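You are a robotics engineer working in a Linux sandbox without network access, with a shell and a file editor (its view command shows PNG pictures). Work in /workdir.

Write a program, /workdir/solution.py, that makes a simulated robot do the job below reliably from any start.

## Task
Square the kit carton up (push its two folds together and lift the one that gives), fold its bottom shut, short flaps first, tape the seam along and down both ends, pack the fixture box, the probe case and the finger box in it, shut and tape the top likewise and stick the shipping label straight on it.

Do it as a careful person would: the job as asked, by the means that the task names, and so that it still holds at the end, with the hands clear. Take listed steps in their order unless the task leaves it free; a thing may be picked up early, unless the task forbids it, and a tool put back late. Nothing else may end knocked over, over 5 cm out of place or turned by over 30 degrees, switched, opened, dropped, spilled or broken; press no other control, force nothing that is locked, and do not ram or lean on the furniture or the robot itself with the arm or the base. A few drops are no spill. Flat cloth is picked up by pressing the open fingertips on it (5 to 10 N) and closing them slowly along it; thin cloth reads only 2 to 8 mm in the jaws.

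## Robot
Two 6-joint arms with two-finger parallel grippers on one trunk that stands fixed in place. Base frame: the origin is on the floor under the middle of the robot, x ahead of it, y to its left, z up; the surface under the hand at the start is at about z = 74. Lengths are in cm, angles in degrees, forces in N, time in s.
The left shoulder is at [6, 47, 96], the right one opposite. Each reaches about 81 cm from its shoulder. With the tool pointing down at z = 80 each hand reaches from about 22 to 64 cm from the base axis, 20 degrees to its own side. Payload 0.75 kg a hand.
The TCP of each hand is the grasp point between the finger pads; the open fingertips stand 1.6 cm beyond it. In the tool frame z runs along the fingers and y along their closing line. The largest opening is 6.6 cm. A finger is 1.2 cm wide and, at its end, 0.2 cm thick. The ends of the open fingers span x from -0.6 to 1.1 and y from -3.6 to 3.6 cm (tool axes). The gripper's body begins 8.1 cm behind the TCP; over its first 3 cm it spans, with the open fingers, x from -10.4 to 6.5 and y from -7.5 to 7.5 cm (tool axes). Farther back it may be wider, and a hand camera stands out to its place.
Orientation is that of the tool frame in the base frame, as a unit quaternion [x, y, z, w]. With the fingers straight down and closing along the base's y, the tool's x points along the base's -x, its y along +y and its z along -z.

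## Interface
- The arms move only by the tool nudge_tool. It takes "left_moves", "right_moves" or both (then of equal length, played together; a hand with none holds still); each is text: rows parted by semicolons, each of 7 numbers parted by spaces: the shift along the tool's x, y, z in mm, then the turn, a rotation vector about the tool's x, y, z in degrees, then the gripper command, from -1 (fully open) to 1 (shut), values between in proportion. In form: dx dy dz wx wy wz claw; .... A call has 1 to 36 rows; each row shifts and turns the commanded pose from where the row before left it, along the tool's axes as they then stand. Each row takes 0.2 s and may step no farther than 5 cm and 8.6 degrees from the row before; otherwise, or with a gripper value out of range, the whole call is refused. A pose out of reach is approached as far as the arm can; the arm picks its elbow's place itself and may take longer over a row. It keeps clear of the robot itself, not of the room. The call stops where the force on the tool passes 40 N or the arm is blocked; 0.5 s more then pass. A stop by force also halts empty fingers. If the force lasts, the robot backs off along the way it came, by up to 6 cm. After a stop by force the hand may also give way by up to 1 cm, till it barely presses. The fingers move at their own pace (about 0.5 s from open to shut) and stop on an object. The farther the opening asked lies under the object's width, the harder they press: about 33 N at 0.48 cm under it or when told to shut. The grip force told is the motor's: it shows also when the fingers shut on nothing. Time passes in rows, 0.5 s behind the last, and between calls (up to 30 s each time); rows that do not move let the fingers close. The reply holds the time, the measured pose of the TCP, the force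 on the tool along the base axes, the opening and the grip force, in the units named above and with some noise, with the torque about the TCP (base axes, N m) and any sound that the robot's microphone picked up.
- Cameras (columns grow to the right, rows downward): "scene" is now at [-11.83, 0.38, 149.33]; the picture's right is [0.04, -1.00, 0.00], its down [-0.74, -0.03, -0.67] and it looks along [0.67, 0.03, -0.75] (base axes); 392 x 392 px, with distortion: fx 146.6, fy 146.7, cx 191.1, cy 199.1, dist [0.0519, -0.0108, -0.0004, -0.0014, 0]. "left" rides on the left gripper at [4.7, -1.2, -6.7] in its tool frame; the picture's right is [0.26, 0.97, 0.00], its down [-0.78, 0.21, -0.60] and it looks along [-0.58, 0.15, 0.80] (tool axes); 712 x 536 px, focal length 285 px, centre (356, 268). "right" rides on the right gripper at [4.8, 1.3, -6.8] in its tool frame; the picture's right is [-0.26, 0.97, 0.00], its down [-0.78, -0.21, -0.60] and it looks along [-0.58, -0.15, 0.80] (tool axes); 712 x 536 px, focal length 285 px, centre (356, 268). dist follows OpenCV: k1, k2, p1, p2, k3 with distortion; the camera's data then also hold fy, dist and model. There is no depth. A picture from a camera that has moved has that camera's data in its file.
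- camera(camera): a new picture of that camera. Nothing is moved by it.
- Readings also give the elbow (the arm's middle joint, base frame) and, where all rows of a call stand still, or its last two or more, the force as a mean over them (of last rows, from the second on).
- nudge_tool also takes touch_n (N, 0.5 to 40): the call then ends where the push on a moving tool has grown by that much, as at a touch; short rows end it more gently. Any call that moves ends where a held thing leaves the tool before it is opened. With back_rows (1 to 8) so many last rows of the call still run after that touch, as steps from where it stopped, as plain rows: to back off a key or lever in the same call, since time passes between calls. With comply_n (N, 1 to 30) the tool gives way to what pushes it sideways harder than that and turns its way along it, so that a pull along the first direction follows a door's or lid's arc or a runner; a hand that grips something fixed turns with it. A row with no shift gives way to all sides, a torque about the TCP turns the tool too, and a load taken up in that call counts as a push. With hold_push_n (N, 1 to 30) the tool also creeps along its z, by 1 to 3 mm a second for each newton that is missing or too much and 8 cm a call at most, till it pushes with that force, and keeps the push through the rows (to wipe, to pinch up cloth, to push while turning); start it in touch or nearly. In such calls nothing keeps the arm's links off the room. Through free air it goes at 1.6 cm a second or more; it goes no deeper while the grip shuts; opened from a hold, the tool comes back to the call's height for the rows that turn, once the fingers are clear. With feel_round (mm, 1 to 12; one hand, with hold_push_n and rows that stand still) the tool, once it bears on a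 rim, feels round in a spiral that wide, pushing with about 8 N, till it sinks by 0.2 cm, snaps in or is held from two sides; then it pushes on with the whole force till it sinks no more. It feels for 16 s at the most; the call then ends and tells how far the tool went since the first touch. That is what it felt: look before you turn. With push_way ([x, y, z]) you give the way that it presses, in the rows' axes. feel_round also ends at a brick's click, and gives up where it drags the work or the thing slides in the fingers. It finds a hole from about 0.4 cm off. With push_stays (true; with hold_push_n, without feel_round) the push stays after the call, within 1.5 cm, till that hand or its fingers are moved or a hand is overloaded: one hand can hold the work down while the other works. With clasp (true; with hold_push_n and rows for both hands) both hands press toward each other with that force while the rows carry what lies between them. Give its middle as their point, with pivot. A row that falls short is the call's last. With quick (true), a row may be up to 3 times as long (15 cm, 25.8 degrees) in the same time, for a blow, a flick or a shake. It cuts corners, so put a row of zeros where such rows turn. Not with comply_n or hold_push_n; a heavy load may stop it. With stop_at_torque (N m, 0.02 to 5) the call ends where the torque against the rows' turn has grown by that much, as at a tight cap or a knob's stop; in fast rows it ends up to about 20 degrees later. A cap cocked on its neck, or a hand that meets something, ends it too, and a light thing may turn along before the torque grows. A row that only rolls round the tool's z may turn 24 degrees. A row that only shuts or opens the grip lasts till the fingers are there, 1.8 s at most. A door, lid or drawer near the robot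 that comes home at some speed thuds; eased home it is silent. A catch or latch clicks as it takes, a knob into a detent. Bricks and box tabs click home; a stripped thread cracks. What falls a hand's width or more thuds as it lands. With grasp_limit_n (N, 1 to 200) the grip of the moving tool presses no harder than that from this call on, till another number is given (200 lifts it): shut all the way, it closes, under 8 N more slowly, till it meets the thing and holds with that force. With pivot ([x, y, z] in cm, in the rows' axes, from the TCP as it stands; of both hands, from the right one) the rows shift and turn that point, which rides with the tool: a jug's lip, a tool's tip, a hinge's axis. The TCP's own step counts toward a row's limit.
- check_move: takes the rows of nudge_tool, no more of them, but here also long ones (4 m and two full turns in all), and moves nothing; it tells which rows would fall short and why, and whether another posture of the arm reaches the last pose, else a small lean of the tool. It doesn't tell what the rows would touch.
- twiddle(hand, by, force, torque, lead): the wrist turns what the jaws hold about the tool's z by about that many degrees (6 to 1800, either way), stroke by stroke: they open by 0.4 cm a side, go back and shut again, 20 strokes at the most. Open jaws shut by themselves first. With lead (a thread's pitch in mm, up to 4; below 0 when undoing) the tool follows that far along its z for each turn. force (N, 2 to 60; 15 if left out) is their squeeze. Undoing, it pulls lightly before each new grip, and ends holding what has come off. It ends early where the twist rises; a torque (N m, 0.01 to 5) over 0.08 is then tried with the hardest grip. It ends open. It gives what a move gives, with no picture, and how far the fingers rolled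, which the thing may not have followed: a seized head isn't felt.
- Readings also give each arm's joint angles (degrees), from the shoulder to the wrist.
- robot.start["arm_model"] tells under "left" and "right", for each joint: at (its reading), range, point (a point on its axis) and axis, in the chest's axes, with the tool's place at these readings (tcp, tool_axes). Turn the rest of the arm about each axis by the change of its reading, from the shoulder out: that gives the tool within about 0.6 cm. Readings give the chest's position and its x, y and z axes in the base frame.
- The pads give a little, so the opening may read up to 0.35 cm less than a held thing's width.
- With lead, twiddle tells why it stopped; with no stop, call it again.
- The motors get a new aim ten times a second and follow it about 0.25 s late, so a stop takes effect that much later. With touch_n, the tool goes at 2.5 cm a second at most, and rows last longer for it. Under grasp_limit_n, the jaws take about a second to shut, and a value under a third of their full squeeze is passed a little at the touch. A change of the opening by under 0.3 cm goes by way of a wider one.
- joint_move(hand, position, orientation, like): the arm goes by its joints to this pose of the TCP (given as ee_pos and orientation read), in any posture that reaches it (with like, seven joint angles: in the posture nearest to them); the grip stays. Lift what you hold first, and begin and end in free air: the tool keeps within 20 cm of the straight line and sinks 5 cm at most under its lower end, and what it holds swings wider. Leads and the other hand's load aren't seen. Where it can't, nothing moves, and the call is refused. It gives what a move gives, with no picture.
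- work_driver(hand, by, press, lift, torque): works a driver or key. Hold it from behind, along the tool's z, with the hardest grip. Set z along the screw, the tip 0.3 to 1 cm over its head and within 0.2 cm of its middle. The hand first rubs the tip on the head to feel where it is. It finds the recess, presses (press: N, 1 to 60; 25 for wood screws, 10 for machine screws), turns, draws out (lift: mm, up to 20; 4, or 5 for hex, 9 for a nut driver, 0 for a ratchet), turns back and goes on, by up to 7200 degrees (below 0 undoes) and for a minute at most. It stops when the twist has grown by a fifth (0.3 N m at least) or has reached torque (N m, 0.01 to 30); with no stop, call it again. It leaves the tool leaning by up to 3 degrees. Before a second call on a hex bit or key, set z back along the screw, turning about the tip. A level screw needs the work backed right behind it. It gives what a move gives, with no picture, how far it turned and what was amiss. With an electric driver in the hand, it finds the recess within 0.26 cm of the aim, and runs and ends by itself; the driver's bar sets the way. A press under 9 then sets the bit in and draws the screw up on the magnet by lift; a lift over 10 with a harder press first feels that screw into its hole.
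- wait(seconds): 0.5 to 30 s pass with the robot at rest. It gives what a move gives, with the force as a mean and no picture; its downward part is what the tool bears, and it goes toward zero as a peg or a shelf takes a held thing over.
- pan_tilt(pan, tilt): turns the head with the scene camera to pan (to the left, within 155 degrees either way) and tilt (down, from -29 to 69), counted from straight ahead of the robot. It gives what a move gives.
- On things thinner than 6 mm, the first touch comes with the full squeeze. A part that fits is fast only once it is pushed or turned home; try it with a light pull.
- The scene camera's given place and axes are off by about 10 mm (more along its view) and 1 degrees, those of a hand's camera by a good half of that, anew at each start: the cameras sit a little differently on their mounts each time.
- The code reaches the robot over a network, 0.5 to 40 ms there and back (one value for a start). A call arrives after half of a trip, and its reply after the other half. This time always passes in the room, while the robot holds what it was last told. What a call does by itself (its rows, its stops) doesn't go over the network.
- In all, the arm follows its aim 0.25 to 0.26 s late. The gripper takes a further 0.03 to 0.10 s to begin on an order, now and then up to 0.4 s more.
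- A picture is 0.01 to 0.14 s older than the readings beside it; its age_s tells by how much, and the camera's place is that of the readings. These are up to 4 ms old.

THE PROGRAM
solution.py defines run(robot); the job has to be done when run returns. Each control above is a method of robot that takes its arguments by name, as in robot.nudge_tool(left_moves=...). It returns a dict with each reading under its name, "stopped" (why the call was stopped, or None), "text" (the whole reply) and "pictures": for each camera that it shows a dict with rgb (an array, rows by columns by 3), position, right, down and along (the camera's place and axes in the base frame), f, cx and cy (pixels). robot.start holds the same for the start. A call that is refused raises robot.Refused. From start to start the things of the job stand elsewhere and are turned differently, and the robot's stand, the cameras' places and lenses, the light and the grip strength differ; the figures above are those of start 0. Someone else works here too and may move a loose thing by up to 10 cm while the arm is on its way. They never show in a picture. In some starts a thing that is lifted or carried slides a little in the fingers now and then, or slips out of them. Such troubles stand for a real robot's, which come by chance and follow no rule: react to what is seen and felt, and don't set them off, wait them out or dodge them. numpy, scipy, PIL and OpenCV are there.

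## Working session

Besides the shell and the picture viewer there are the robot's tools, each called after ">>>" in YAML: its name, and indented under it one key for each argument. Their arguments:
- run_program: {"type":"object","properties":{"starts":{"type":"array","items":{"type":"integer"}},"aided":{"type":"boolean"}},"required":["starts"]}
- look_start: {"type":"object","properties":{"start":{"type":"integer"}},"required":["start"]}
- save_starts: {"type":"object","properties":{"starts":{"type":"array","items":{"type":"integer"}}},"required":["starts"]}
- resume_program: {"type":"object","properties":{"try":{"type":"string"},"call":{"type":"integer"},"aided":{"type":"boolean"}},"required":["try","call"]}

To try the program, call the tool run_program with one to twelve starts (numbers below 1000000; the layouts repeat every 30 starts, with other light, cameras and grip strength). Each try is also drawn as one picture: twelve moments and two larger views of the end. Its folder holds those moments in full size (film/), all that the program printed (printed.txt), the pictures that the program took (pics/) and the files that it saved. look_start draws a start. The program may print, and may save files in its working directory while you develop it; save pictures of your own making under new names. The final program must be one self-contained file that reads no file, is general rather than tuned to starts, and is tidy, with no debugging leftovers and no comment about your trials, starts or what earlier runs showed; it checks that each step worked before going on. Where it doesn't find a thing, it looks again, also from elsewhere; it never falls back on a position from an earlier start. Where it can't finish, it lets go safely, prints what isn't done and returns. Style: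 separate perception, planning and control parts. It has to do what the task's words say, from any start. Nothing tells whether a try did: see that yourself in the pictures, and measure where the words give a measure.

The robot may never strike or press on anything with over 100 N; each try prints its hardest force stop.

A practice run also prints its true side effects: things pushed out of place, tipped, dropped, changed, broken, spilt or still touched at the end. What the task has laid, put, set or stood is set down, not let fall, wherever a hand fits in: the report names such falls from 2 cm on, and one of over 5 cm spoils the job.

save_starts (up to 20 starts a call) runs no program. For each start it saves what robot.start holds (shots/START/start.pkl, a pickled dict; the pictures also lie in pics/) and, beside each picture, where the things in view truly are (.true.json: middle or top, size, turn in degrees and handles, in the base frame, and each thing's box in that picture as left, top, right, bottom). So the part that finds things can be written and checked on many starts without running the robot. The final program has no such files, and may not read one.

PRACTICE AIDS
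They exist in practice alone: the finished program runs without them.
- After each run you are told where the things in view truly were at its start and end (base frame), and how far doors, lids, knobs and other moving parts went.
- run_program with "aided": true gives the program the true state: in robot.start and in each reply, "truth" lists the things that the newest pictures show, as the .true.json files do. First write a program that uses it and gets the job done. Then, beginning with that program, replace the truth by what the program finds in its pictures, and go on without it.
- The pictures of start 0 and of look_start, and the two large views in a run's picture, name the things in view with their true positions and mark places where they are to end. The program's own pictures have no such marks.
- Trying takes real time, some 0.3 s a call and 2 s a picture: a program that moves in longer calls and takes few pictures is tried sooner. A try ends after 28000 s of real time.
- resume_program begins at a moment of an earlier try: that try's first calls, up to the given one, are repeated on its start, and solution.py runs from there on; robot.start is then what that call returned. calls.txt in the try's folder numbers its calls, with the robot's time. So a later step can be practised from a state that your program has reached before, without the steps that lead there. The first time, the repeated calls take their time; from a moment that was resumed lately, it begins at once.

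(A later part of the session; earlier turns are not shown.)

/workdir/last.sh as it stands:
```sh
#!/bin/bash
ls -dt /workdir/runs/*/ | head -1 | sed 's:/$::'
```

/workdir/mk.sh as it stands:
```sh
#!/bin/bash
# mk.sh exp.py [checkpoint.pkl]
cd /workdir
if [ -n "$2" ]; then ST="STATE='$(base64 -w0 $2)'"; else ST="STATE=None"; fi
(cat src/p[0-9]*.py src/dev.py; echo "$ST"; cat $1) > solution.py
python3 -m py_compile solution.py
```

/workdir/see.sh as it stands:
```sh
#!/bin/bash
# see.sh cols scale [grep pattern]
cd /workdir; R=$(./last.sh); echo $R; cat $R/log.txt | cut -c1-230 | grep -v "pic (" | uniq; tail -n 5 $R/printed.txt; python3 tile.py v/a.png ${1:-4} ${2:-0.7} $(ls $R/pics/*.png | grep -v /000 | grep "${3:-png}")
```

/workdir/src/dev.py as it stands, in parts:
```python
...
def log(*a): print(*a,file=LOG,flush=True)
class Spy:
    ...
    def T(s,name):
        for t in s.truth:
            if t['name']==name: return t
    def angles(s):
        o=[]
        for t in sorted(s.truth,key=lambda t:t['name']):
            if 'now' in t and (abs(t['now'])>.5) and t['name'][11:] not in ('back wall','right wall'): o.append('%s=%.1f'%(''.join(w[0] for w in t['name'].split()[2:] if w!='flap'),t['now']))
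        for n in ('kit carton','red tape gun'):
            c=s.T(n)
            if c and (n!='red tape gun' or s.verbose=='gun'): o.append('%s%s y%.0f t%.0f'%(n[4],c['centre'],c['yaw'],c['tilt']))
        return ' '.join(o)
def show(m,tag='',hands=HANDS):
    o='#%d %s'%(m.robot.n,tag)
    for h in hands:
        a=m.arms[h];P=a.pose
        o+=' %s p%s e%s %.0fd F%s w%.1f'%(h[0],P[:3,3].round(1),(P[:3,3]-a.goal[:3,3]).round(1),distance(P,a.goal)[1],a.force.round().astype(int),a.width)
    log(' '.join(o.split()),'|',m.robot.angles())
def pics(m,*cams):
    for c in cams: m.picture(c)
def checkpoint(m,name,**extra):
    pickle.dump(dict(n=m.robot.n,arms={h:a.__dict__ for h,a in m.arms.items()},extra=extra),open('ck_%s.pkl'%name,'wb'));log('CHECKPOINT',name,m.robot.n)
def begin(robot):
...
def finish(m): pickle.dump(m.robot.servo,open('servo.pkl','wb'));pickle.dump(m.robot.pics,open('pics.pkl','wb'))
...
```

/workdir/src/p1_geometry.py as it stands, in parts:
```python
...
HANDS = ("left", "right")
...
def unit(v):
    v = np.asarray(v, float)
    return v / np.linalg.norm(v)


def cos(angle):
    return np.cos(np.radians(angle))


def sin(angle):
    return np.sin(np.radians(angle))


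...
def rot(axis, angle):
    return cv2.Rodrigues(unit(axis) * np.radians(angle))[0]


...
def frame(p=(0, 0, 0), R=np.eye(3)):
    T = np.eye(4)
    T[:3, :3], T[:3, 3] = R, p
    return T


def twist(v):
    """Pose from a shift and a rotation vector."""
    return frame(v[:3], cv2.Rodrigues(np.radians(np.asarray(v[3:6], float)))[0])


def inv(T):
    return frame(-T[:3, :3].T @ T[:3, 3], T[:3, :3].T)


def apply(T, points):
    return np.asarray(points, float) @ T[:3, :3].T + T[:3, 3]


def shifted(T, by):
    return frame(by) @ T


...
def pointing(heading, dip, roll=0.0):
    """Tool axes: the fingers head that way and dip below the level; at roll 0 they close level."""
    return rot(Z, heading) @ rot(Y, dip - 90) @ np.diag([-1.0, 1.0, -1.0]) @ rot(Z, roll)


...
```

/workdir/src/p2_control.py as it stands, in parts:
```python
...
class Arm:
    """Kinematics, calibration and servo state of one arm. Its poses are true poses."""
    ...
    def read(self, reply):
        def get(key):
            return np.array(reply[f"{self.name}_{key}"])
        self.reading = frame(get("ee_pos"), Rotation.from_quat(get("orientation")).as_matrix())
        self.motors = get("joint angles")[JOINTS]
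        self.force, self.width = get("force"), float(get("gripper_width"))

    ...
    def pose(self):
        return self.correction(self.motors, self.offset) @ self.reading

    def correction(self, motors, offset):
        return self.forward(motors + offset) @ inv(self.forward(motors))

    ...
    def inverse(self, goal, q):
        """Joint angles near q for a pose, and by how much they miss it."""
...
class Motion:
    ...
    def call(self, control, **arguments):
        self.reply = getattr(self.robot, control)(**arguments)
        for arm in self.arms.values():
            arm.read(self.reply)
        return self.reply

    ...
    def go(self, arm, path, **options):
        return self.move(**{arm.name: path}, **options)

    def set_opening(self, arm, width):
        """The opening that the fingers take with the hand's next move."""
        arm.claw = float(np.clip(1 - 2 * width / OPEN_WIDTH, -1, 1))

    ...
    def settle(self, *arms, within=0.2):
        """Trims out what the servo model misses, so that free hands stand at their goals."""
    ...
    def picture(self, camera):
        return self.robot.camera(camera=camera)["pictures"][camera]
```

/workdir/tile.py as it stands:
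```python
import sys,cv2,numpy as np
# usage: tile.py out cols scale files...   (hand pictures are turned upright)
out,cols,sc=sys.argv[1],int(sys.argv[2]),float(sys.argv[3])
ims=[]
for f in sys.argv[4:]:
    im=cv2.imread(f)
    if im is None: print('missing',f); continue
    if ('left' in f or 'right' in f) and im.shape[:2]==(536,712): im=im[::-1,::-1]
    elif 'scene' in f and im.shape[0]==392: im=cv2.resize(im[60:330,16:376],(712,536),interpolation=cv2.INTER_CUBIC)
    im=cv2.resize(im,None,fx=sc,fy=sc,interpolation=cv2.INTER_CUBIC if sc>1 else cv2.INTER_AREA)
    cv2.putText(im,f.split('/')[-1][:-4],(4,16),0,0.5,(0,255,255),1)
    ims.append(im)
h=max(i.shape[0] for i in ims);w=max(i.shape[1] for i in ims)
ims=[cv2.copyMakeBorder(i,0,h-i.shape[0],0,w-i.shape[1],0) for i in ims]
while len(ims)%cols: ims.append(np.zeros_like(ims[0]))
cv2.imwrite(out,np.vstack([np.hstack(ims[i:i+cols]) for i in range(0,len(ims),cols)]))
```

```bash
cd /workdir
python3 - <<'E'
s=open('/workdir/src/vis0.py').read()
print(len(s))
E
cat > src/e6.py <<'E'
def look(m,arm,target,heading,dip,dist):
    # camera ray [0,-.5,1] (free part of the picture) aims at target
    p=m.robot.start['pictures'][arm.name];C=frame(p['position'],np.c_[p['right'],p['down'],p['along']])
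    a0=Arm(arm.name,m.robot.start);TC=inv(a0.reading)@C
    R=pointing(heading,dip);d=R@TC[:3,:3]@unit([0,-.35,1])
    return frame(np.asarray(target)-d*dist-R@TC[:3,3],R)
def run(robot):
    m=begin(robot);L,R=m.left,m.right
    g=np.array([51.6,-42.4,77.]);u=np.array([cos(26),sin(26),0]);v=np.array([-sin(26),cos(26),0])
    for t,h,d,dist in ((g+0*u,26,105,26),(g+9*u,26,105,17),(g+11*u+2*v,-64,80,16),(g+11*u,116,75,18),(g+11*u+3*v,-64,55,17),(g-6*u,26,105,18)):
        P=look(m,R,t,h,d,dist);q,e=R.inverse(P,R.goal_angles);log(P[:3,3],q,e)
        if e>.5: continue
        m.go(R,[shifted(R.goal,3*Z),shifted(P,3*Z),P]);m.settle(R);show(m,'',['right']);pics(m,'right')
    finish(m)
E
./mk.sh src/e6.py; ls runs/00[2-7]*/pics | head -80 | tr '\n' ' '
```

```text
2794
runs/002_start1/pics: 000_left.json 000_left.png 000_right.json 000_right.png 000_scene.json 000_scene.png  runs/003_start0/pics: 000_left.json 000_left.png 000_right.json 000_right.png 000_scene.json 000_scene.png 002_right.json 002_right.png 004_right.json 004_right.png 006_right.json 006_right.png 009_right.json 009_right.png 012_right.json 012_right.png 015_right.json 015_right.png 018_right.json 018_right.png 021_left.json 021_left.png 023_left.json 023_left.png 028_scene.json 028_scene.png  runs/005_start0/pics: 000_left.json 000_left.png 000_right.json 000_right.png 000_scene.json 000_scene.png 003_right.json 003_right.png 006_right.json 006_right.png 008_right.json 008_right.png 010_right.json 010_right.png 011_scene.json 011_scene.png 013_right.json 013_right.png 016_right.json 016_right.png 018_right.json 018_right.png 021_right.json 021_right.png 022_scene.json 022_scene.png 024_right.json 024_right.png 027_right.json 027_right.png 029_right.json 029_right.png 032_right.json 032_right.png 033_scene.json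 033_scene.png 035_right.json 035_right.png 038_right.json 038_right.png 040_right.json 040_right.png 042_right.json 
```

>>> run_program:
  starts: [0]
  aided: true

```text
start 0: the program ran to its end; ended at 20 s after 12 calls; force stops 0; side effects: none; picture: runs/022_start0/film.png
truly, at the start (base frame, cm): kit carton middle [48.0, 3.5, 74.2], turned -90.0 degrees; fixture box middle [37.5, 27.2, 76.2], turned -162.0 degrees; kit carton inside top [43.5, 3.5, 82.8], turned -90.0 degrees; probe case middle [48.6, 27.9, 75.4], turned -80.0 degrees; finger box middle [35.8, -29.9, 75.7], turned -81.0 degrees; shipping label middle [60.7, 31.7, 81.5], turned -107.0 degrees; kit carton back bottom flap middle [38.6, -13.5, 75.2], turned to 0.0 degrees (shut 90.0, open 0.0); kit carton back wall middle [48.0, -13.5, 75.2], turned to 178.0 degrees (shut 90.0, open 0.0); kit carton front bottom flap middle [38.6, 3.5, 74.2], turned to 0.0 degrees (shut 90.0, open 0.0); kit carton left bottom flap middle [39.0, 7.0, 74.9], turned to 0.0 degrees (shut 90.0, open 0.0); kit carton left wall middle [48.0, 7.0, 74.9], turned to 2.0 degrees (shut 90.0, open 0.0); kit carton back top flap middle [57.4, -13.5, 75.2], turned to 0.0 degrees (shut 90.0, open 0.0); label feeder middle [63.2, 30.9, 77.7], turned -107.0 degrees; kit carton left top flap middle [57.0, 7.0, 74.9], turned to 0.0 degrees (shut 90.0, open 0.0); kit carton front top flap middle [57.4, 3.5, 74.2], turned to 0.0 degrees (shut 90.0, open 0.0); red tape gun middle [51.6, -42.4, 76.9], turned 26.0 degrees
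truly, at the end (base frame, cm): kit carton middle [48.0, 3.5, 74.2], turned -90.0 degrees; fixture box middle [37.5, 27.2, 76.2], turned -162.0 degrees; kit carton inside top [43.5, 3.5, 82.8], turned -90.0 degrees; probe case middle [48.6, 27.9, 75.4], turned -80.0 degrees; finger box middle [35.8, -29.9, 75.7], turned -81.0 degrees; shipping label middle [60.7, 31.7, 81.5], turned -107.0 degrees; red tape gun middle [51.6, -42.4, 76.9], turned 26.0 degrees; kit carton right top flap middle [57.0, -17.0, 74.5], turned to -0.0 degrees (shut 90.0, open 0.0); kit carton left bottom flap middle [39.0, 7.0, 74.9], turned to 0.0 degrees (shut 90.0, open 0.0); kit carton back top flap middle [57.4, -13.5, 75.2], turned to 0.0 degrees (shut 90.0, open 0.0); box file middle [85.5, -60.0, 92.0], turned -90.0 degrees; kit carton right wall middle [48.0, -17.0, 74.5], turned to 2.0 degrees (shut 90.0, open 0.0); kit carton left wall middle [48.0, 7.0, 74.9], turned to 2.0 degrees (shut 90.0, open 0.0); kit carton front bottom flap middle [38.6, 3.5, 74.2], turned to 0.0 degrees (shut 90.0, open 0.0); kit carton back wall middle [48.0, -13.5, 75.2], turned to 178.0 degrees (shut 90.0, open 0.0); label feeder middle [63.2, 30.9, 77.7], turned -107.0 degrees
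truly, parts that move: kit carton back bottom flap turns from 90 (shut) to 0 (open) degrees: 0 at the start, 0 to 0 on the way, 0 at the end; kit carton back wall turns from 90 (shut) to 0 (open) degrees: 178 at the start, 178 to 178 on the way, 178 at the end; kit carton front bottom flap turns from 90 (shut) to 0 (open) degrees: 0 at the start, 0 to 0 on the way, 0 at the end; kit carton left bottom flap turns from 90 (shut) to 0 (open) degrees: 0 at the start, 0 to 0 on the way, 0 at the end; kit carton left wall turns from 90 (shut) to 0 (open) degrees: 2 at the start, 2 to 2 on the way, 2 at the end; kit carton back top flap turns from 90 (shut) to 0 (open) degrees: 0 at the start, 0 to 0 on the way, 0 at the end; kit carton left top flap turns from 90 (shut) to 0 (open) degrees: 0 at the start, 0 to 0 on the way, 0 at the end; kit carton front top flap turns from 90 (shut) to 0 (open) degrees: 0 at the start, 0 to 0 on the way, 0 at the end
```

```bash
cd /workdir && ./see.sh 2 1.0
```

```text
/workdir/runs/022_start0
[ 53.1  -40.79  95.15] [  9.29  36.26  57.99  -4.34 100.14 -16.97] 0.0142935116325554
#3 r p[ 53.1 -40.9 95.2] e[-0. -0.1 0. ] 1d F[2 1 2] w6.6 | lw=2.0 c[48.0, 3.5, 74.2] y-90 t0
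[ 61.76 -37.33  86.18] [ 11.17  70.     2.    -4.16 117.4  -16.29] 2.8406800724727743
[ 60.07 -34.61  85.43] [ 16.42  46.1   58.19 -10.2   74.27  83.03] 0.0007956564700891496
#5 r p[ 60. -34.7 85.5] e[-0.1 -0.1 0. ] 0d F[ 0 -1 1] w6.6 | lw=2.0 c[48.0, 3.5, 74.2] y-90 t0
[ 62.67 -40.42  86.98] [   1.88   60.24   28.7    13.73   97.07 -113.18] 0.002201525715181845
#11 r p[ 62.6 -40.6 87.1] e[-0. -0.2 0.2] 72d F[6 0 0] w6.6 | lw=2.0 c[48.0, 3.5, 74.2] y-90 t0
[ 57.85 -29.88  84.71] [ 29.78  70.     2.   -53.07 126.    47.31] 18.110970300845803
[ 48.22 -43.85  87.18] [  0.9   38.27  72.65   7.4   94.68 175.  ] 56.649021944540536
```

View /workdir/v/a.png

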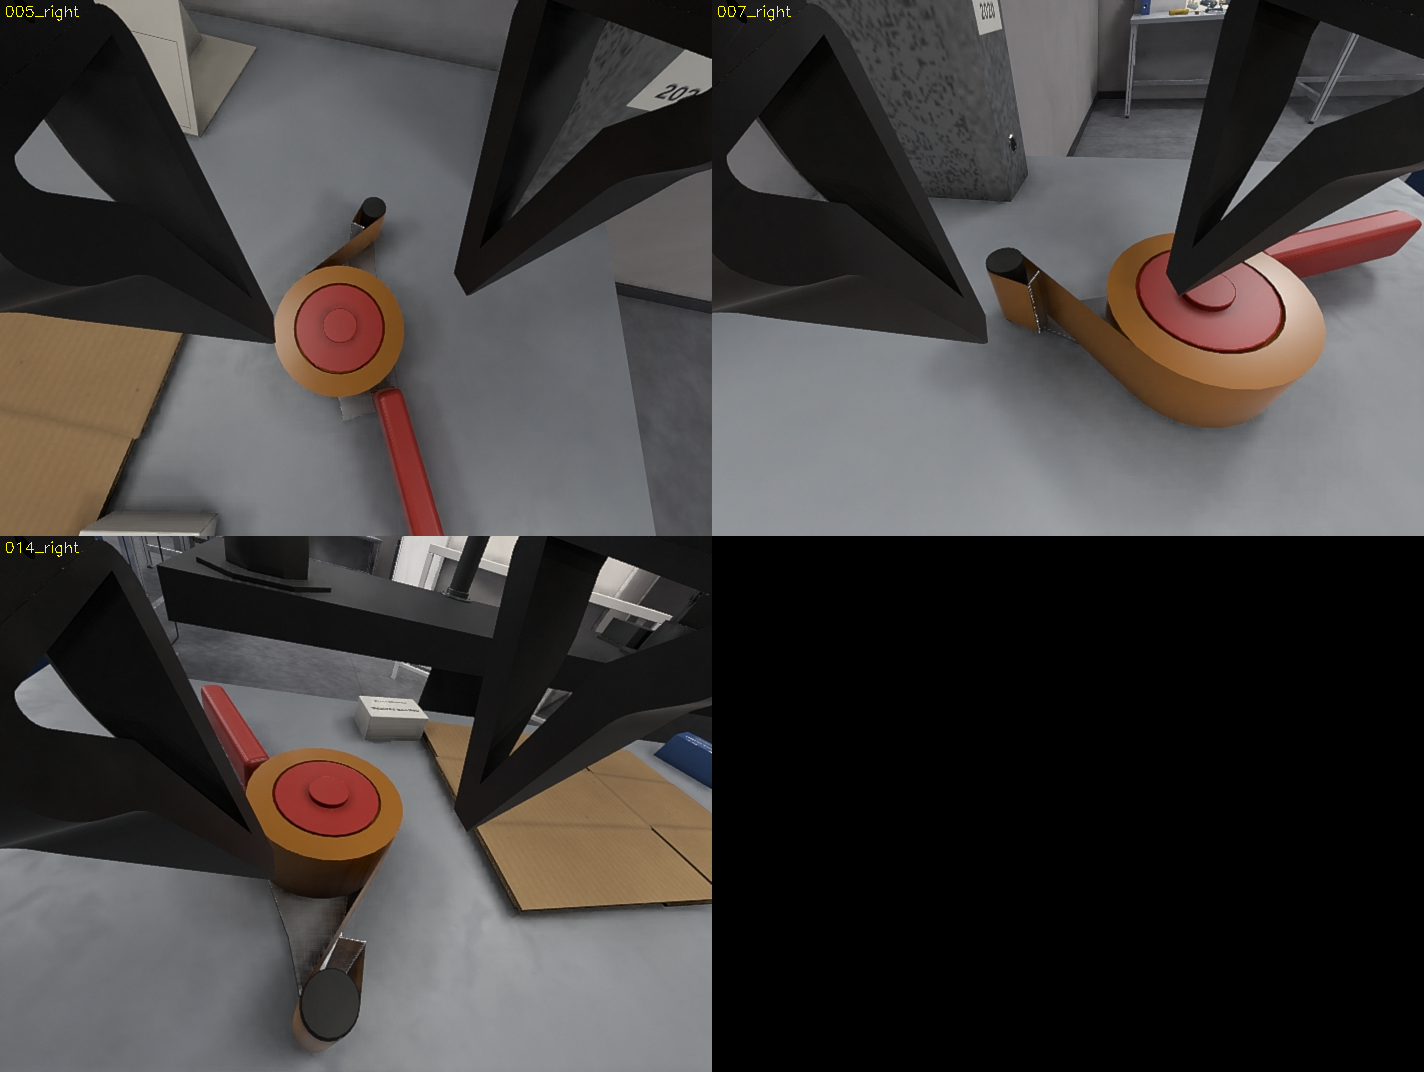

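```bash
cd /workdir && cat > src/p3_camera.py <<'E'
# ======================================================================================
# Perception: cameras and outlines
# ======================================================================================


class View:
    """A picture together with the camera that took it."""

    def __init__(self, picture, arm=None):
        self.rgb = np.asarray(picture["rgb"])
        self.K = np.array([[picture["f"], 0, picture["cx"]], [0, picture.get("fy", picture["f"]), picture["cy"]],
                           [0, 0, 1]])
        self.lens = np.array(picture.get("dist", np.zeros(5)), float)
        axes = np.array([picture["right"], picture["down"], picture["along"]]).T
        self.given = frame(picture["position"], Rotation.from_matrix(axes).as_matrix())
        self.arm, self.motors = arm, None if arm is None else arm.motors
        self.pose = self.given if arm is None else self.pose_with(arm.offset, arm.mount)

    def pose_with(self, offset, mount):
        return self.arm.correction(self.motors, offset) @ self.given @ mount

    def rays(self, pixels):
        """Unit directions, in the camera's axes."""
        flat = cv2.undistortPoints(np.asarray(pixels, float).reshape(-1, 1, 2), self.K, self.lens)[:, 0]
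        rays = np.c_[flat, np.ones(len(flat))]
        return rays / np.linalg.norm(rays, axis=1, keepdims=True)

    def project(self, points):
        """Pixels of points; those behind or far beside the camera land outside the picture."""
        local = apply(inv(self.pose), np.reshape(points, (-1, 3)))
        ahead = local[:, 2] > 0.4 * np.linalg.norm(local[:, :2], axis=1)
        local[~ahead] = Z
        pixels = cv2.projectPoints(local, np.zeros(3), np.zeros(3), self.K, self.lens)[0][:, 0]
        return np.where(ahead[:, None], pixels, -1000.0)

    def on_level(self, pixels, height):
        """Where the pixels' rays meet a level plane."""
        ways = self.rays(pixels) @ self.pose[:3, :3].T
        return self.pose[:3, 3] + ways * ((height - self.pose[2, 3]) / np.minimum(ways[:, 2], -1e-3))[:, None]

    def unrolled(self, plane, half_x, half_y, per_cm):
        """The picture as it lies on the xy plane of a pose; columns run along x and rows along y."""
        xs, ys = np.meshgrid(*[np.arange(-round(h * per_cm), round(h * per_cm) + 1) / per_cm for h in (half_x, half_y)])
        pixels = self.project(apply(plane, np.stack([xs, ys, 0 * xs], -1))).reshape(*xs.shape, 2)
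        return cv2.remap(self.rgb, pixels.astype(np.float32), None, cv2.INTER_LINEAR)


E
cat > lib.py <<'E'
import glob,pickle
for f in sorted(glob.glob('/workdir/src/p[0-9]*.py')): exec(compile(open(f).read(),f,'exec'),globals())
np.set_printoptions(precision=2,suppress=True,linewidth=200)
DQ0=dict(right=[-1.67,0.03,-0.07,3.68,1.2,0.72],left=[0,0.89,-1.31,-0.74,2.22,-0.14])
CAM0=dict(right=[0.08,0.02,-0.12,0.2,0.53,0.62],left=[-0.39,0.36,-1.55,-0.11,0.26,0.12])
def start(n=0): return pickle.load(open('/workdir/shots/%d/start.pkl'%n,'rb'))
def last(): 
    import os;return max(glob.glob('/workdir/runs/*/'),key=os.path.getmtime).rstrip('/')
def views(run):
    st=start(0);A={h:Arm(h,st) for h in HANDS};o=[]
    for h,a in A.items(): a.offset=np.array(DQ0[h]);a.mount=twist(CAM0[h])
    for p in pickle.load(open(run+'/pics.pkl','rb')):
        a=A.get(p['cam'])
        if a: a.motors=p['motors'][p['cam']]
        v=View(p['pic'],a);v.info=p;o.append(v)
    return o
def grid(im,hx,hy,k):
    im=im[::-1].copy()
    for x in range(-int(hx),int(hx)+1):
        c=int(round((x+hx)*k));im[::4,c]=(0,255,255) if x%5==0 else (0,110,110)
        if x%5==0: cv2.putText(im,str(x),(c+2,12),0,.45,(255,255,0),1)
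    for y in range(-int(hy),int(hy)+1):
        r=int(round((hy-y)*k));im[r,::4]=(0,255,255) if y%5==0 else (0,110,110)
        if y%5==0: cv2.putText(im,str(y),(2,r-2),0,.45,(255,255,0),1)
    return im
def save(im,name='a'): cv2.imwrite('/workdir/v/%s.png'%name,np.ascontiguousarray(im[...,::-1]))
def gamma(im,g=.7): return (255*(im/255.)**g).astype(np.uint8)
E
cat > /tmp/g.py <<'E'
exec(open('/workdir/lib.py').read())
V=views('runs/022_start0')
G=lambda z:frame([51.6,-42.4,z],rot(Z,26))
k=24
a=grid(gamma(V[0].unrolled(G(79.3),18,8,k)),18,8,k);b=grid(gamma(V[0].unrolled(G(74.3),18,8,k)),18,8,k)
k=54
c=[grid(gamma(V[i].unrolled(G(79.3)@frame([12,0,0]),4,4,k)),4,4,k) for i in (1,2)]
c=np.hstack(c)[:,:a.shape[1]]
save(np.vstack([a,b,c]))
E
python3 /tmp/g.py
```

```text
(no output)
```

View /workdir/v/a.png

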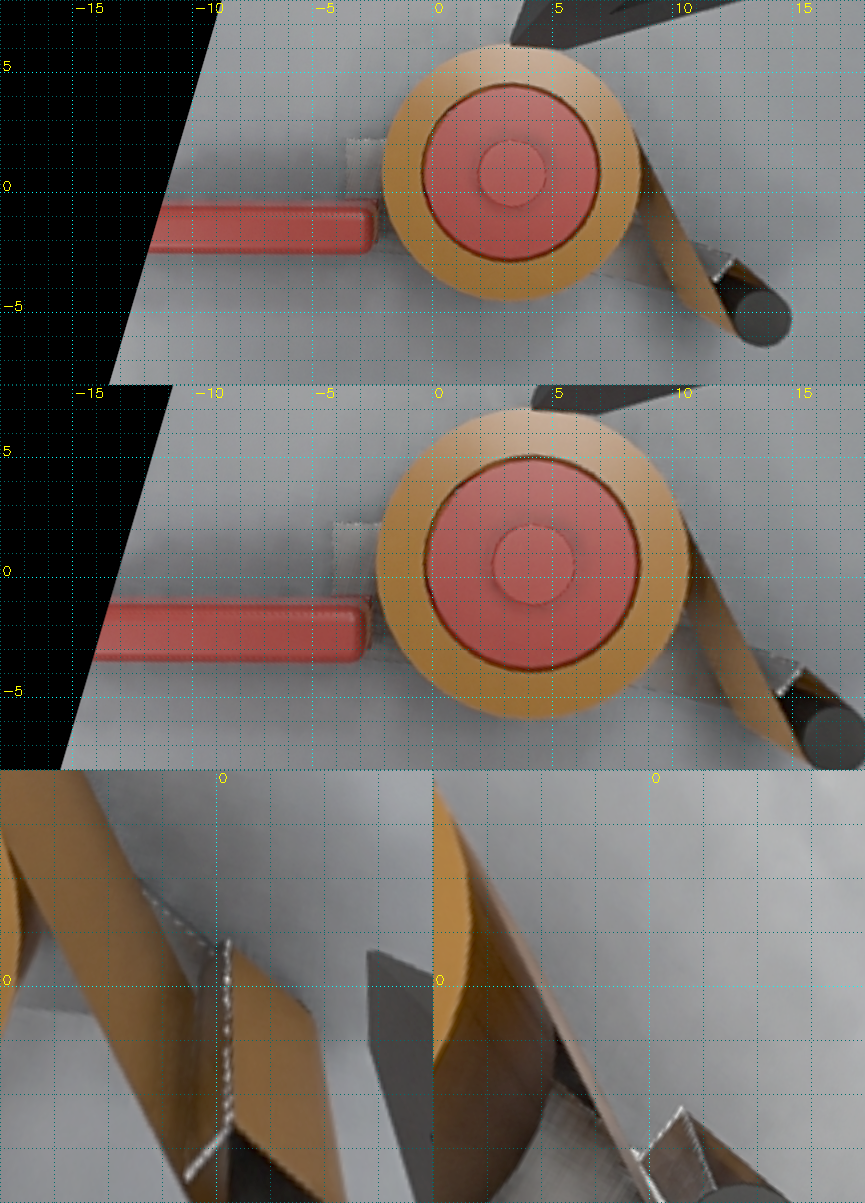

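```bash
cd /workdir
cat >> src/dev.py <<'E'
def look(m,arm,target,heading,dip,dist,ray=(0,-.35,1),roll=0):
    TC=frame([4.75,-1.25*arm.side,-6.75],Rotation.from_matrix(np.array([[.26*arm.side,.97,0],[-.78,.21*arm.side,-.6],[-.58,.15*arm.side,.8]]).T).as_matrix())
    R=pointing(heading,dip,roll);d=R@TC[:3,:3]@unit(ray)
    return frame(np.asarray(target)-d*dist-R@TC[:3,3],R)
def qs(m): log('     q',m.left.angles.round(),m.right.angles.round())
E
cat > src/e6.py <<'E'
def run(robot):
    m=begin(robot);L,R=m.left,m.right;m.robot.verbose='gun'
    G=frame([51.6,-42.4,76.9],rot(Z,26))
    grip=frame([-6.5,-1.65,-.7],pointing(0,90))
    P=G@grip;m.set_opening(R,5)
    m.go(R,[shifted(P,15*Z),shifted(P,6*Z)]);m.settle(R);show(m,'above',['right'])
    m.go(R,P,step=1);show(m,'down',['right']);pics(m,'right')
    m.grip(R,0);show(m,'shut',['right']);log(m.reply['right_grasp_force']);pics(m,'right')
    R.load=np.array([3,-9,2,0])
    m.go(R,shifted(P,10*Z),step=1,rest=3);show(m,'up',['right']);log(m.reply['right_torque']);pics(m,'right')
    checkpoint(m,'g')
    def gun(p,tau,heading=90):
        Rg=rot(Z,heading-90)@rot(Y,tau)@np.array([X,Z,-Y]).T
        return frame(np.asarray(p)-Rg@[13.9,-5.1,0],Rg)@grip
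    m.go(R,[shifted(P,20*Z),gun([58,-28,85],60),gun([55,-28,80],90)],rest=3);show(m,'upright',['right']);qs(m);log(m.reply['right_torque'])
    m.go(L,look(m,L,[50,-28,80],-75,45,45));show(m,'',['left']);qs(m)
    pics(m,'right','left','scene')
    checkpoint(m,'h')
    finish(m)
E
./mk.sh src/e6.py
```

```text
(no output)
```

>>> run_program:
  starts: [0]
  aided: true

```text
start 0: the program ran to its end; ended at 23 s after 14 calls; force stops 0; side effects: pk gun is still touched; picture: runs/023_start0/film.png
truly, at the start (base frame, cm): kit carton middle [48.0, 3.5, 74.2], turned -90.0 degrees; fixture box middle [37.5, 27.2, 76.2], turned -162.0 degrees; kit carton inside top [43.5, 3.5, 82.8], turned -90.0 degrees; probe case middle [48.6, 27.9, 75.4], turned -80.0 degrees; finger box middle [35.8, -29.9, 75.7], turned -81.0 degrees; shipping label middle [60.7, 31.7, 81.5], turned -107.0 degrees; kit carton back bottom flap middle [38.6, -13.5, 75.2], turned to 0.0 degrees (shut 90.0, open 0.0); kit carton back wall middle [48.0, -13.5, 75.2], turned to 178.0 degrees (shut 90.0, open 0.0); kit carton front bottom flap middle [38.6, 3.5, 74.2], turned to 0.0 degrees (shut 90.0, open 0.0); kit carton left bottom flap middle [39.0, 7.0, 74.9], turned to 0.0 degrees (shut 90.0, open 0.0); kit carton left wall middle [48.0, 7.0, 74.9], turned to 2.0 degrees (shut 90.0, open 0.0); kit carton back top flap middle [57.4, -13.5, 75.2], turned to 0.0 degrees (shut 90.0, open 0.0); label feeder middle [63.2, 30.9, 77.7], turned -107.0 degrees; kit carton left top flap middle [57.0, 7.0, 74.9], turned to 0.0 degrees (shut 90.0, open 0.0); kit carton front top flap middle [57.4, 3.5, 74.2], turned to 0.0 degrees (shut 90.0, open 0.0); red tape gun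 middle [51.6, -42.4, 76.9], turned 26.0 degrees
truly, at the end (base frame, cm): fixture box middle [37.5, 27.2, 76.2], turned -162.0 degrees; kit carton inside top [43.5, 3.5, 82.8], turned -90.0 degrees; probe case middle [48.6, 27.9, 75.4], turned -80.0 degrees; finger box middle [35.8, -29.9, 75.7], turned -81.0 degrees; shipping label middle [60.7, 31.7, 81.5], turned -107.0 degrees; red tape gun middle [60.1, -22.5, 94.7], turned 91.0 degrees; kit carton left bottom flap middle [39.0, 7.0, 74.9], turned to 0.0 degrees (shut 90.0, open 0.0); kit carton front bottom flap middle [38.6, 3.5, 74.2], turned to 0.0 degrees (shut 90.0, open 0.0); kit carton left wall middle [48.0, 7.0, 74.9], turned to 2.0 degrees (shut 90.0, open 0.0); kit carton right top flap middle [57.0, -17.0, 74.5], turned to -0.0 degrees (shut 90.0, open 0.0); kit carton back top flap middle [57.4, -13.5, 75.2], turned to 0.0 degrees (shut 90.0, open 0.0); kit carton back bottom flap middle [38.6, -13.5, 75.2], turned to 0.0 degrees (shut 90.0, open 0.0); kit carton right wall middle [48.0, -17.0, 74.5], turned to 2.0 degrees (shut 90.0, open 0.0); kit carton back wall middle [48.0, -13.5, 75.2], turned to 178.0 degrees (shut 90.0, open 0.0); kit carton left top flap middle [57.0, 7.0, 74.9], turned to 0.0 degrees (shut 90.0, open 0.0); kit carton front top flap middle [57.4, 3.5, 74.2], turned to 0.0 degrees (shut 90.0, open 0.0)
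truly, parts that move: kit carton back bottom flap turns from 90 (shut) to 0 (open) degrees: 0 at the start, 0 to 0 on the way, 0 at the end; kit carton back wall turns from 90 (shut) to 0 (open) degrees: 178 at the start, 178 to 178 on the way, 178 at the end; kit carton front bottom flap turns from 90 (shut) to 0 (open) degrees: 0 at the start, 0 to 0 on the way, 0 at the end; kit carton left bottom flap turns from 90 (shut) to 0 (open) degrees: 0 at the start, 0 to 0 on the way, 0 at the end; kit carton left wall turns from 90 (shut) to 0 (open) degrees: 2 at the start, 2 to 2 on the way, 2 at the end; kit carton back top flap turns from 90 (shut) to 0 (open) degrees: 0 at the start, 0 to 0 on the way, 0 at the end; kit carton left top flap turns from 90 (shut) to 0 (open) degrees: 0 at the start, 0 to 0 on the way, 0 at the end; kit carton front top flap turns from 90 (shut) to 0 (open) degrees: 0 at the start, 0 to 0 on the way, 0 at the end
```

```bash
cd /workdir && ./see.sh 3 0.7
```

```text
/workdir/runs/023_start0
#3 above r p[ 46.5 -46.9 82.2] e[ 0.1 -0.1 0. ] 0d F[1 0 1] w5.0 | lw=2.0 c[48.0, 3.5, 74.2] y-90 t0 t[51.6, -42.4, 76.9] y26 t0
#4 down r p[ 46.4 -46.9 76.2] e[-0.1 -0.1 -0. ] 0d F[2 0 2] w5.0 | lw=2.0 c[48.0, 3.5, 74.2] y-90 t0 t[51.6, -42.4, 76.9] y26 t0
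#6 shut r p[ 46.4 -46.9 76.1] e[-0.1 -0.2 -0.1] 0d F[0 0 4] w2.2 | lw=2.0 c[48.0, 3.5, 74.2] y-90 t0 t[51.6, -42.4, 76.9] y26 t0
33.0
#8 up r p[ 46.6 -46.9 86.1] e[ 0.1 -0.1 -0.1] 1d F[-1 0 -8] w2.2 | lw=2.0 c[48.0, 3.5, 74.2] y-90 t0 t[51.8, -42.4, 83.4] y26 t28
[-0.18, 0.08, 0.0]
CHECKPOINT g 9
#10 upright r p[ 58.3 -27.3 100.3] e[-0.1 0. -0.1] 0d F[-9 -1 -3] w2.2 | lw=2.0 c[48.0, 3.5, 74.2] y-90 t0 t[60.1, -22.6, 94.7] y91 t135
     q [35.  7. 98. -1. 79. 35.] [-0. 44. 71. 90. 90. 64.]
[-0.31, 0.02, 0.13]
#11 l p[39.8 1.9 99.6] e[ 0. 0. -0.1] 0d F[-6 6 -1] w6.6 | lw=2.0 c[48.0, 3.5, 74.2] y-90 t0 t[60.1, -22.5, 94.7] y91 t135
     q [ 46.  18.  89.  34.  37. -49.] [-0. 44. 71. 90. 90. 64.]
CHECKPOINT h 14
```

View /workdir/v/a.png

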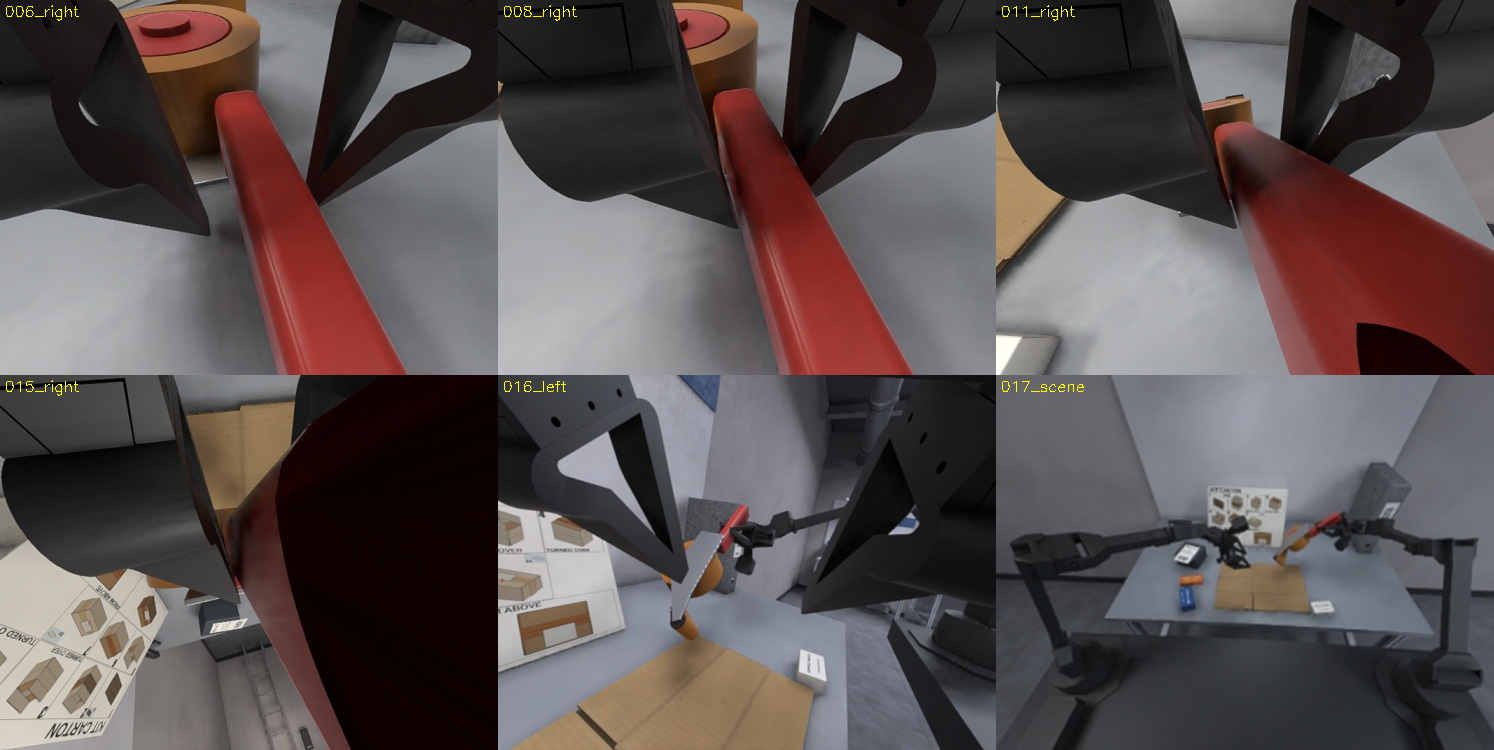

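```bash
cd /workdir; cat > src/e6.py <<'E'
def run(robot):
    m=begin(robot);L,R=m.left,m.right;m.robot.verbose='gun'
    def gt(): 
        t=m.robot.T('red tape gun');return t['centre'],t['yaw'],t['tilt']
    first=True
    for x,z,lean in ((-4.4,0,15),(-4.4,-.7,15),(-5.5,.7,0),(-5.5,0,0),(-5.5,-.9,0),(-5.5,-.5,45),(-7,-.5,45)):
        c,yaw,_=gt();G=frame(c,rot(Z,yaw))
        grip=frame([x,-1.65,z],pointing(0,90-lean))
        P=G@grip;m.set_opening(R,4);R.load=np.zeros(4)
        m.go(R,[shifted(P,15*Z),shifted(P,6*Z)] if first else [shifted(R.goal,3*Z),shifted(P,3*Z)]);m.settle(R);first=False
        m.go(R,P,step=1);a=gt()
        m.grip(R,0);b=gt();f0=R.force
        R.load=np.r_[3.5,apply(inv(grip),[2,0,0])]
        m.go(R,shifted(P,4*Z),step=.5,rest=3);c=gt();t=m.reply['right_torque']
        m.call('wait',seconds=3)
        log(x,z,lean,a,b,c,gt(),R.width,t,R.force-f0)
        m.go(R,P,step=.5);R.load=np.zeros(4);m.grip(R,4)
    finish(m)
E
./mk.sh src/e6.py
```

```text
(no output)
```

>>> run_program:
  starts: [0]
  aided: true

```text
start 0: the program ran to its end; ended at 105 s after 56 calls; force stops 0; side effects: none; picture: runs/024_start0/film.png
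truly, at the start (base frame, cm): kit carton middle [48.0, 3.5, 74.2], turned -90.0 degrees; fixture box middle [37.5, 27.2, 76.2], turned -162.0 degrees; kit carton inside top [43.5, 3.5, 82.8], turned -90.0 degrees; probe case middle [48.6, 27.9, 75.4], turned -80.0 degrees; finger box middle [35.8, -29.9, 75.7], turned -81.0 degrees; shipping label middle [60.7, 31.7, 81.5], turned -107.0 degrees; kit carton back bottom flap middle [38.6, -13.5, 75.2], turned to 0.0 degrees (shut 90.0, open 0.0); kit carton back wall middle [48.0, -13.5, 75.2], turned to 178.0 degrees (shut 90.0, open 0.0); kit carton front bottom flap middle [38.6, 3.5, 74.2], turned to 0.0 degrees (shut 90.0, open 0.0); kit carton left bottom flap middle [39.0, 7.0, 74.9], turned to 0.0 degrees (shut 90.0, open 0.0); kit carton left wall middle [48.0, 7.0, 74.9], turned to 2.0 degrees (shut 90.0, open 0.0); kit carton back top flap middle [57.4, -13.5, 75.2], turned to 0.0 degrees (shut 90.0, open 0.0); label feeder middle [63.2, 30.9, 77.7], turned -107.0 degrees; kit carton left top flap middle [57.0, 7.0, 74.9], turned to 0.0 degrees (shut 90.0, open 0.0); kit carton front top flap middle [57.4, 3.5, 74.2], turned to 0.0 degrees (shut 90.0, open 0.0); red tape gun middle [51.6, -42.4, 76.9], turned 26.0 degrees
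truly, at the end (base frame, cm): kit carton middle [48.0, 3.5, 74.2], turned -90.0 degrees; fixture box middle [37.5, 27.2, 76.2], turned -162.0 degrees; kit carton inside top [43.5, 3.5, 82.8], turned -90.0 degrees; probe case middle [48.6, 27.9, 75.4], turned -80.0 degrees; finger box middle [35.8, -29.9, 75.7], turned -81.0 degrees; shipping label middle [60.7, 31.7, 81.5], turned -107.0 degrees; red tape gun middle [53.5, -41.6, 76.9], turned 31.0 degrees; kit carton left bottom flap middle [39.0, 7.0, 74.9], turned to 0.0 degrees (shut 90.0, open 0.0); kit carton right wall middle [48.0, -17.0, 74.5], turned to 2.0 degrees (shut 90.0, open 0.0); kit carton right top flap middle [57.0, -17.0, 74.5], turned to -0.0 degrees (shut 90.0, open 0.0); kit carton left wall middle [48.0, 7.0, 74.9], turned to 2.0 degrees (shut 90.0, open 0.0); kit carton front bottom flap middle [38.6, 3.5, 74.2], turned to 0.0 degrees (shut 90.0, open 0.0); kit carton back wall middle [48.0, -13.5, 75.2], turned to 178.0 degrees (shut 90.0, open 0.0); label feeder middle [63.2, 30.9, 77.7], turned -107.0 degrees; kit carton back top flap middle [57.4, -13.5, 75.2], turned to 0.0 degrees (shut 90.0, open 0.0); kit carton back bottom flap middle [38.6, -13.5, 75.2], turned to 0.0 degrees (shut 90.0, open 0.0)
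truly, parts that move: kit carton back bottom flap turns from 90 (shut) to 0 (open) degrees: 0 at the start, 0 to 0 on the way, 0 at the end; kit carton back wall turns from 90 (shut) to 0 (open) degrees: 178 at the start, 178 to 178 on the way, 178 at the end; kit carton front bottom flap turns from 90 (shut) to 0 (open) degrees: 0 at the start, 0 to 0 on the way, 0 at the end; kit carton left bottom flap turns from 90 (shut) to 0 (open) degrees: 0 at the start, 0 to 0 on the way, 0 at the end; kit carton left wall turns from 90 (shut) to 0 (open) degrees: 2 at the start, 2 to 2 on the way, 2 at the end; kit carton back top flap turns from 90 (shut) to 0 (open) degrees: 0 at the start, 0 to 0 on the way, 0 at the end; kit carton left top flap turns from 90 (shut) to 0 (open) degrees: 0 at the start, 0 to 0 on the way, 0 at the end; kit carton front top flap turns from 90 (shut) to 0 (open) degrees: 0 at the start, 0 to 0 on the way, 0 at the end
```

```bash
cd /workdir && cat $(./last.sh)/log.txt
```

```text
-4.4 0 15 ([51.6, -42.4, 76.9], 26.0, 0) ([51.6, -42.4, 76.9], 26.0, 0) ([51.9, -42.3, 80.9], 26.0, 0) ([52.0, -42.3, 81.0], 26.0, 0) 2.14 [-0.2, 0.06, 0.03] [  0.2  -0.3 -14.3]
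-4.4 -0.7 15 ([51.8, -42.5, 76.9], 26.0, 0) ([51.7, -42.5, 76.9], 26.0, 0) ([52.2, -42.5, 79.9], 26.0, 12) ([52.3, -42.5, 80.0], 26.0, 13) 2.2 [-0.18, 0.07, 0.02] [ -0.4  -0.4 -10.4]
-5.5 0.7 0 ([52.2, -42.6, 76.9], 26.0, 0) ([52.1, -42.5, 76.9], 25.0, 0) ([52.2, -42.4, 79.6], 26.0, 11) ([52.3, -42.4, 79.7], 26.0, 11) 2.16 [-0.25, 0.12, -0.02] [  1.4   0.7 -11.7]
-5.5 0 0 ([52.4, -42.4, 76.9], 26.0, 0) ([52.4, -42.3, 76.9], 25.0, 0) ([52.6, -42.1, 79.6], 26.0, 11) ([52.7, -42.2, 79.7], 26.0, 11) 2.2 [-0.24, 0.12, -0.04] [ -2.2  -0.8 -12.9]
-5.5 -0.9 0 ([52.9, -42.3, 76.9], 26.0, 0) ([52.8, -42.1, 76.9], 26.0, 1) ([53.3, -42.0, 81.0], 26.0, 1) ([53.4, -42.0, 81.1], 26.0, 1) 1.99 [-0.22, 0.15, 0.06] [  1.4  -0.2 -10. ]
-5.5 -0.5 45 ([53.1, -42.0, 77.3], 25.0, 6) ([53.1, -41.9, 77.3], 25.0, 6) ([52.8, -41.8, 81.0], 25.0, 6) ([52.7, -41.8, 81.0], 25.0, 6) 2.19 [-0.14, 0.16, 0.05] [ 10.7  -1.8 -16.1]
-7 -0.5 45 ([53.0, -41.8, 76.9], 30.0, 0) ([53.0, -41.7, 76.9], 31.0, 0) ([52.9, -41.4, 79.8], 31.0, 9) ([52.9, -41.4, 79.8], 31.0, 9) 2.16 [-0.22, 0.2, 0.05] [  6.2  -2.5 -13.4]
```

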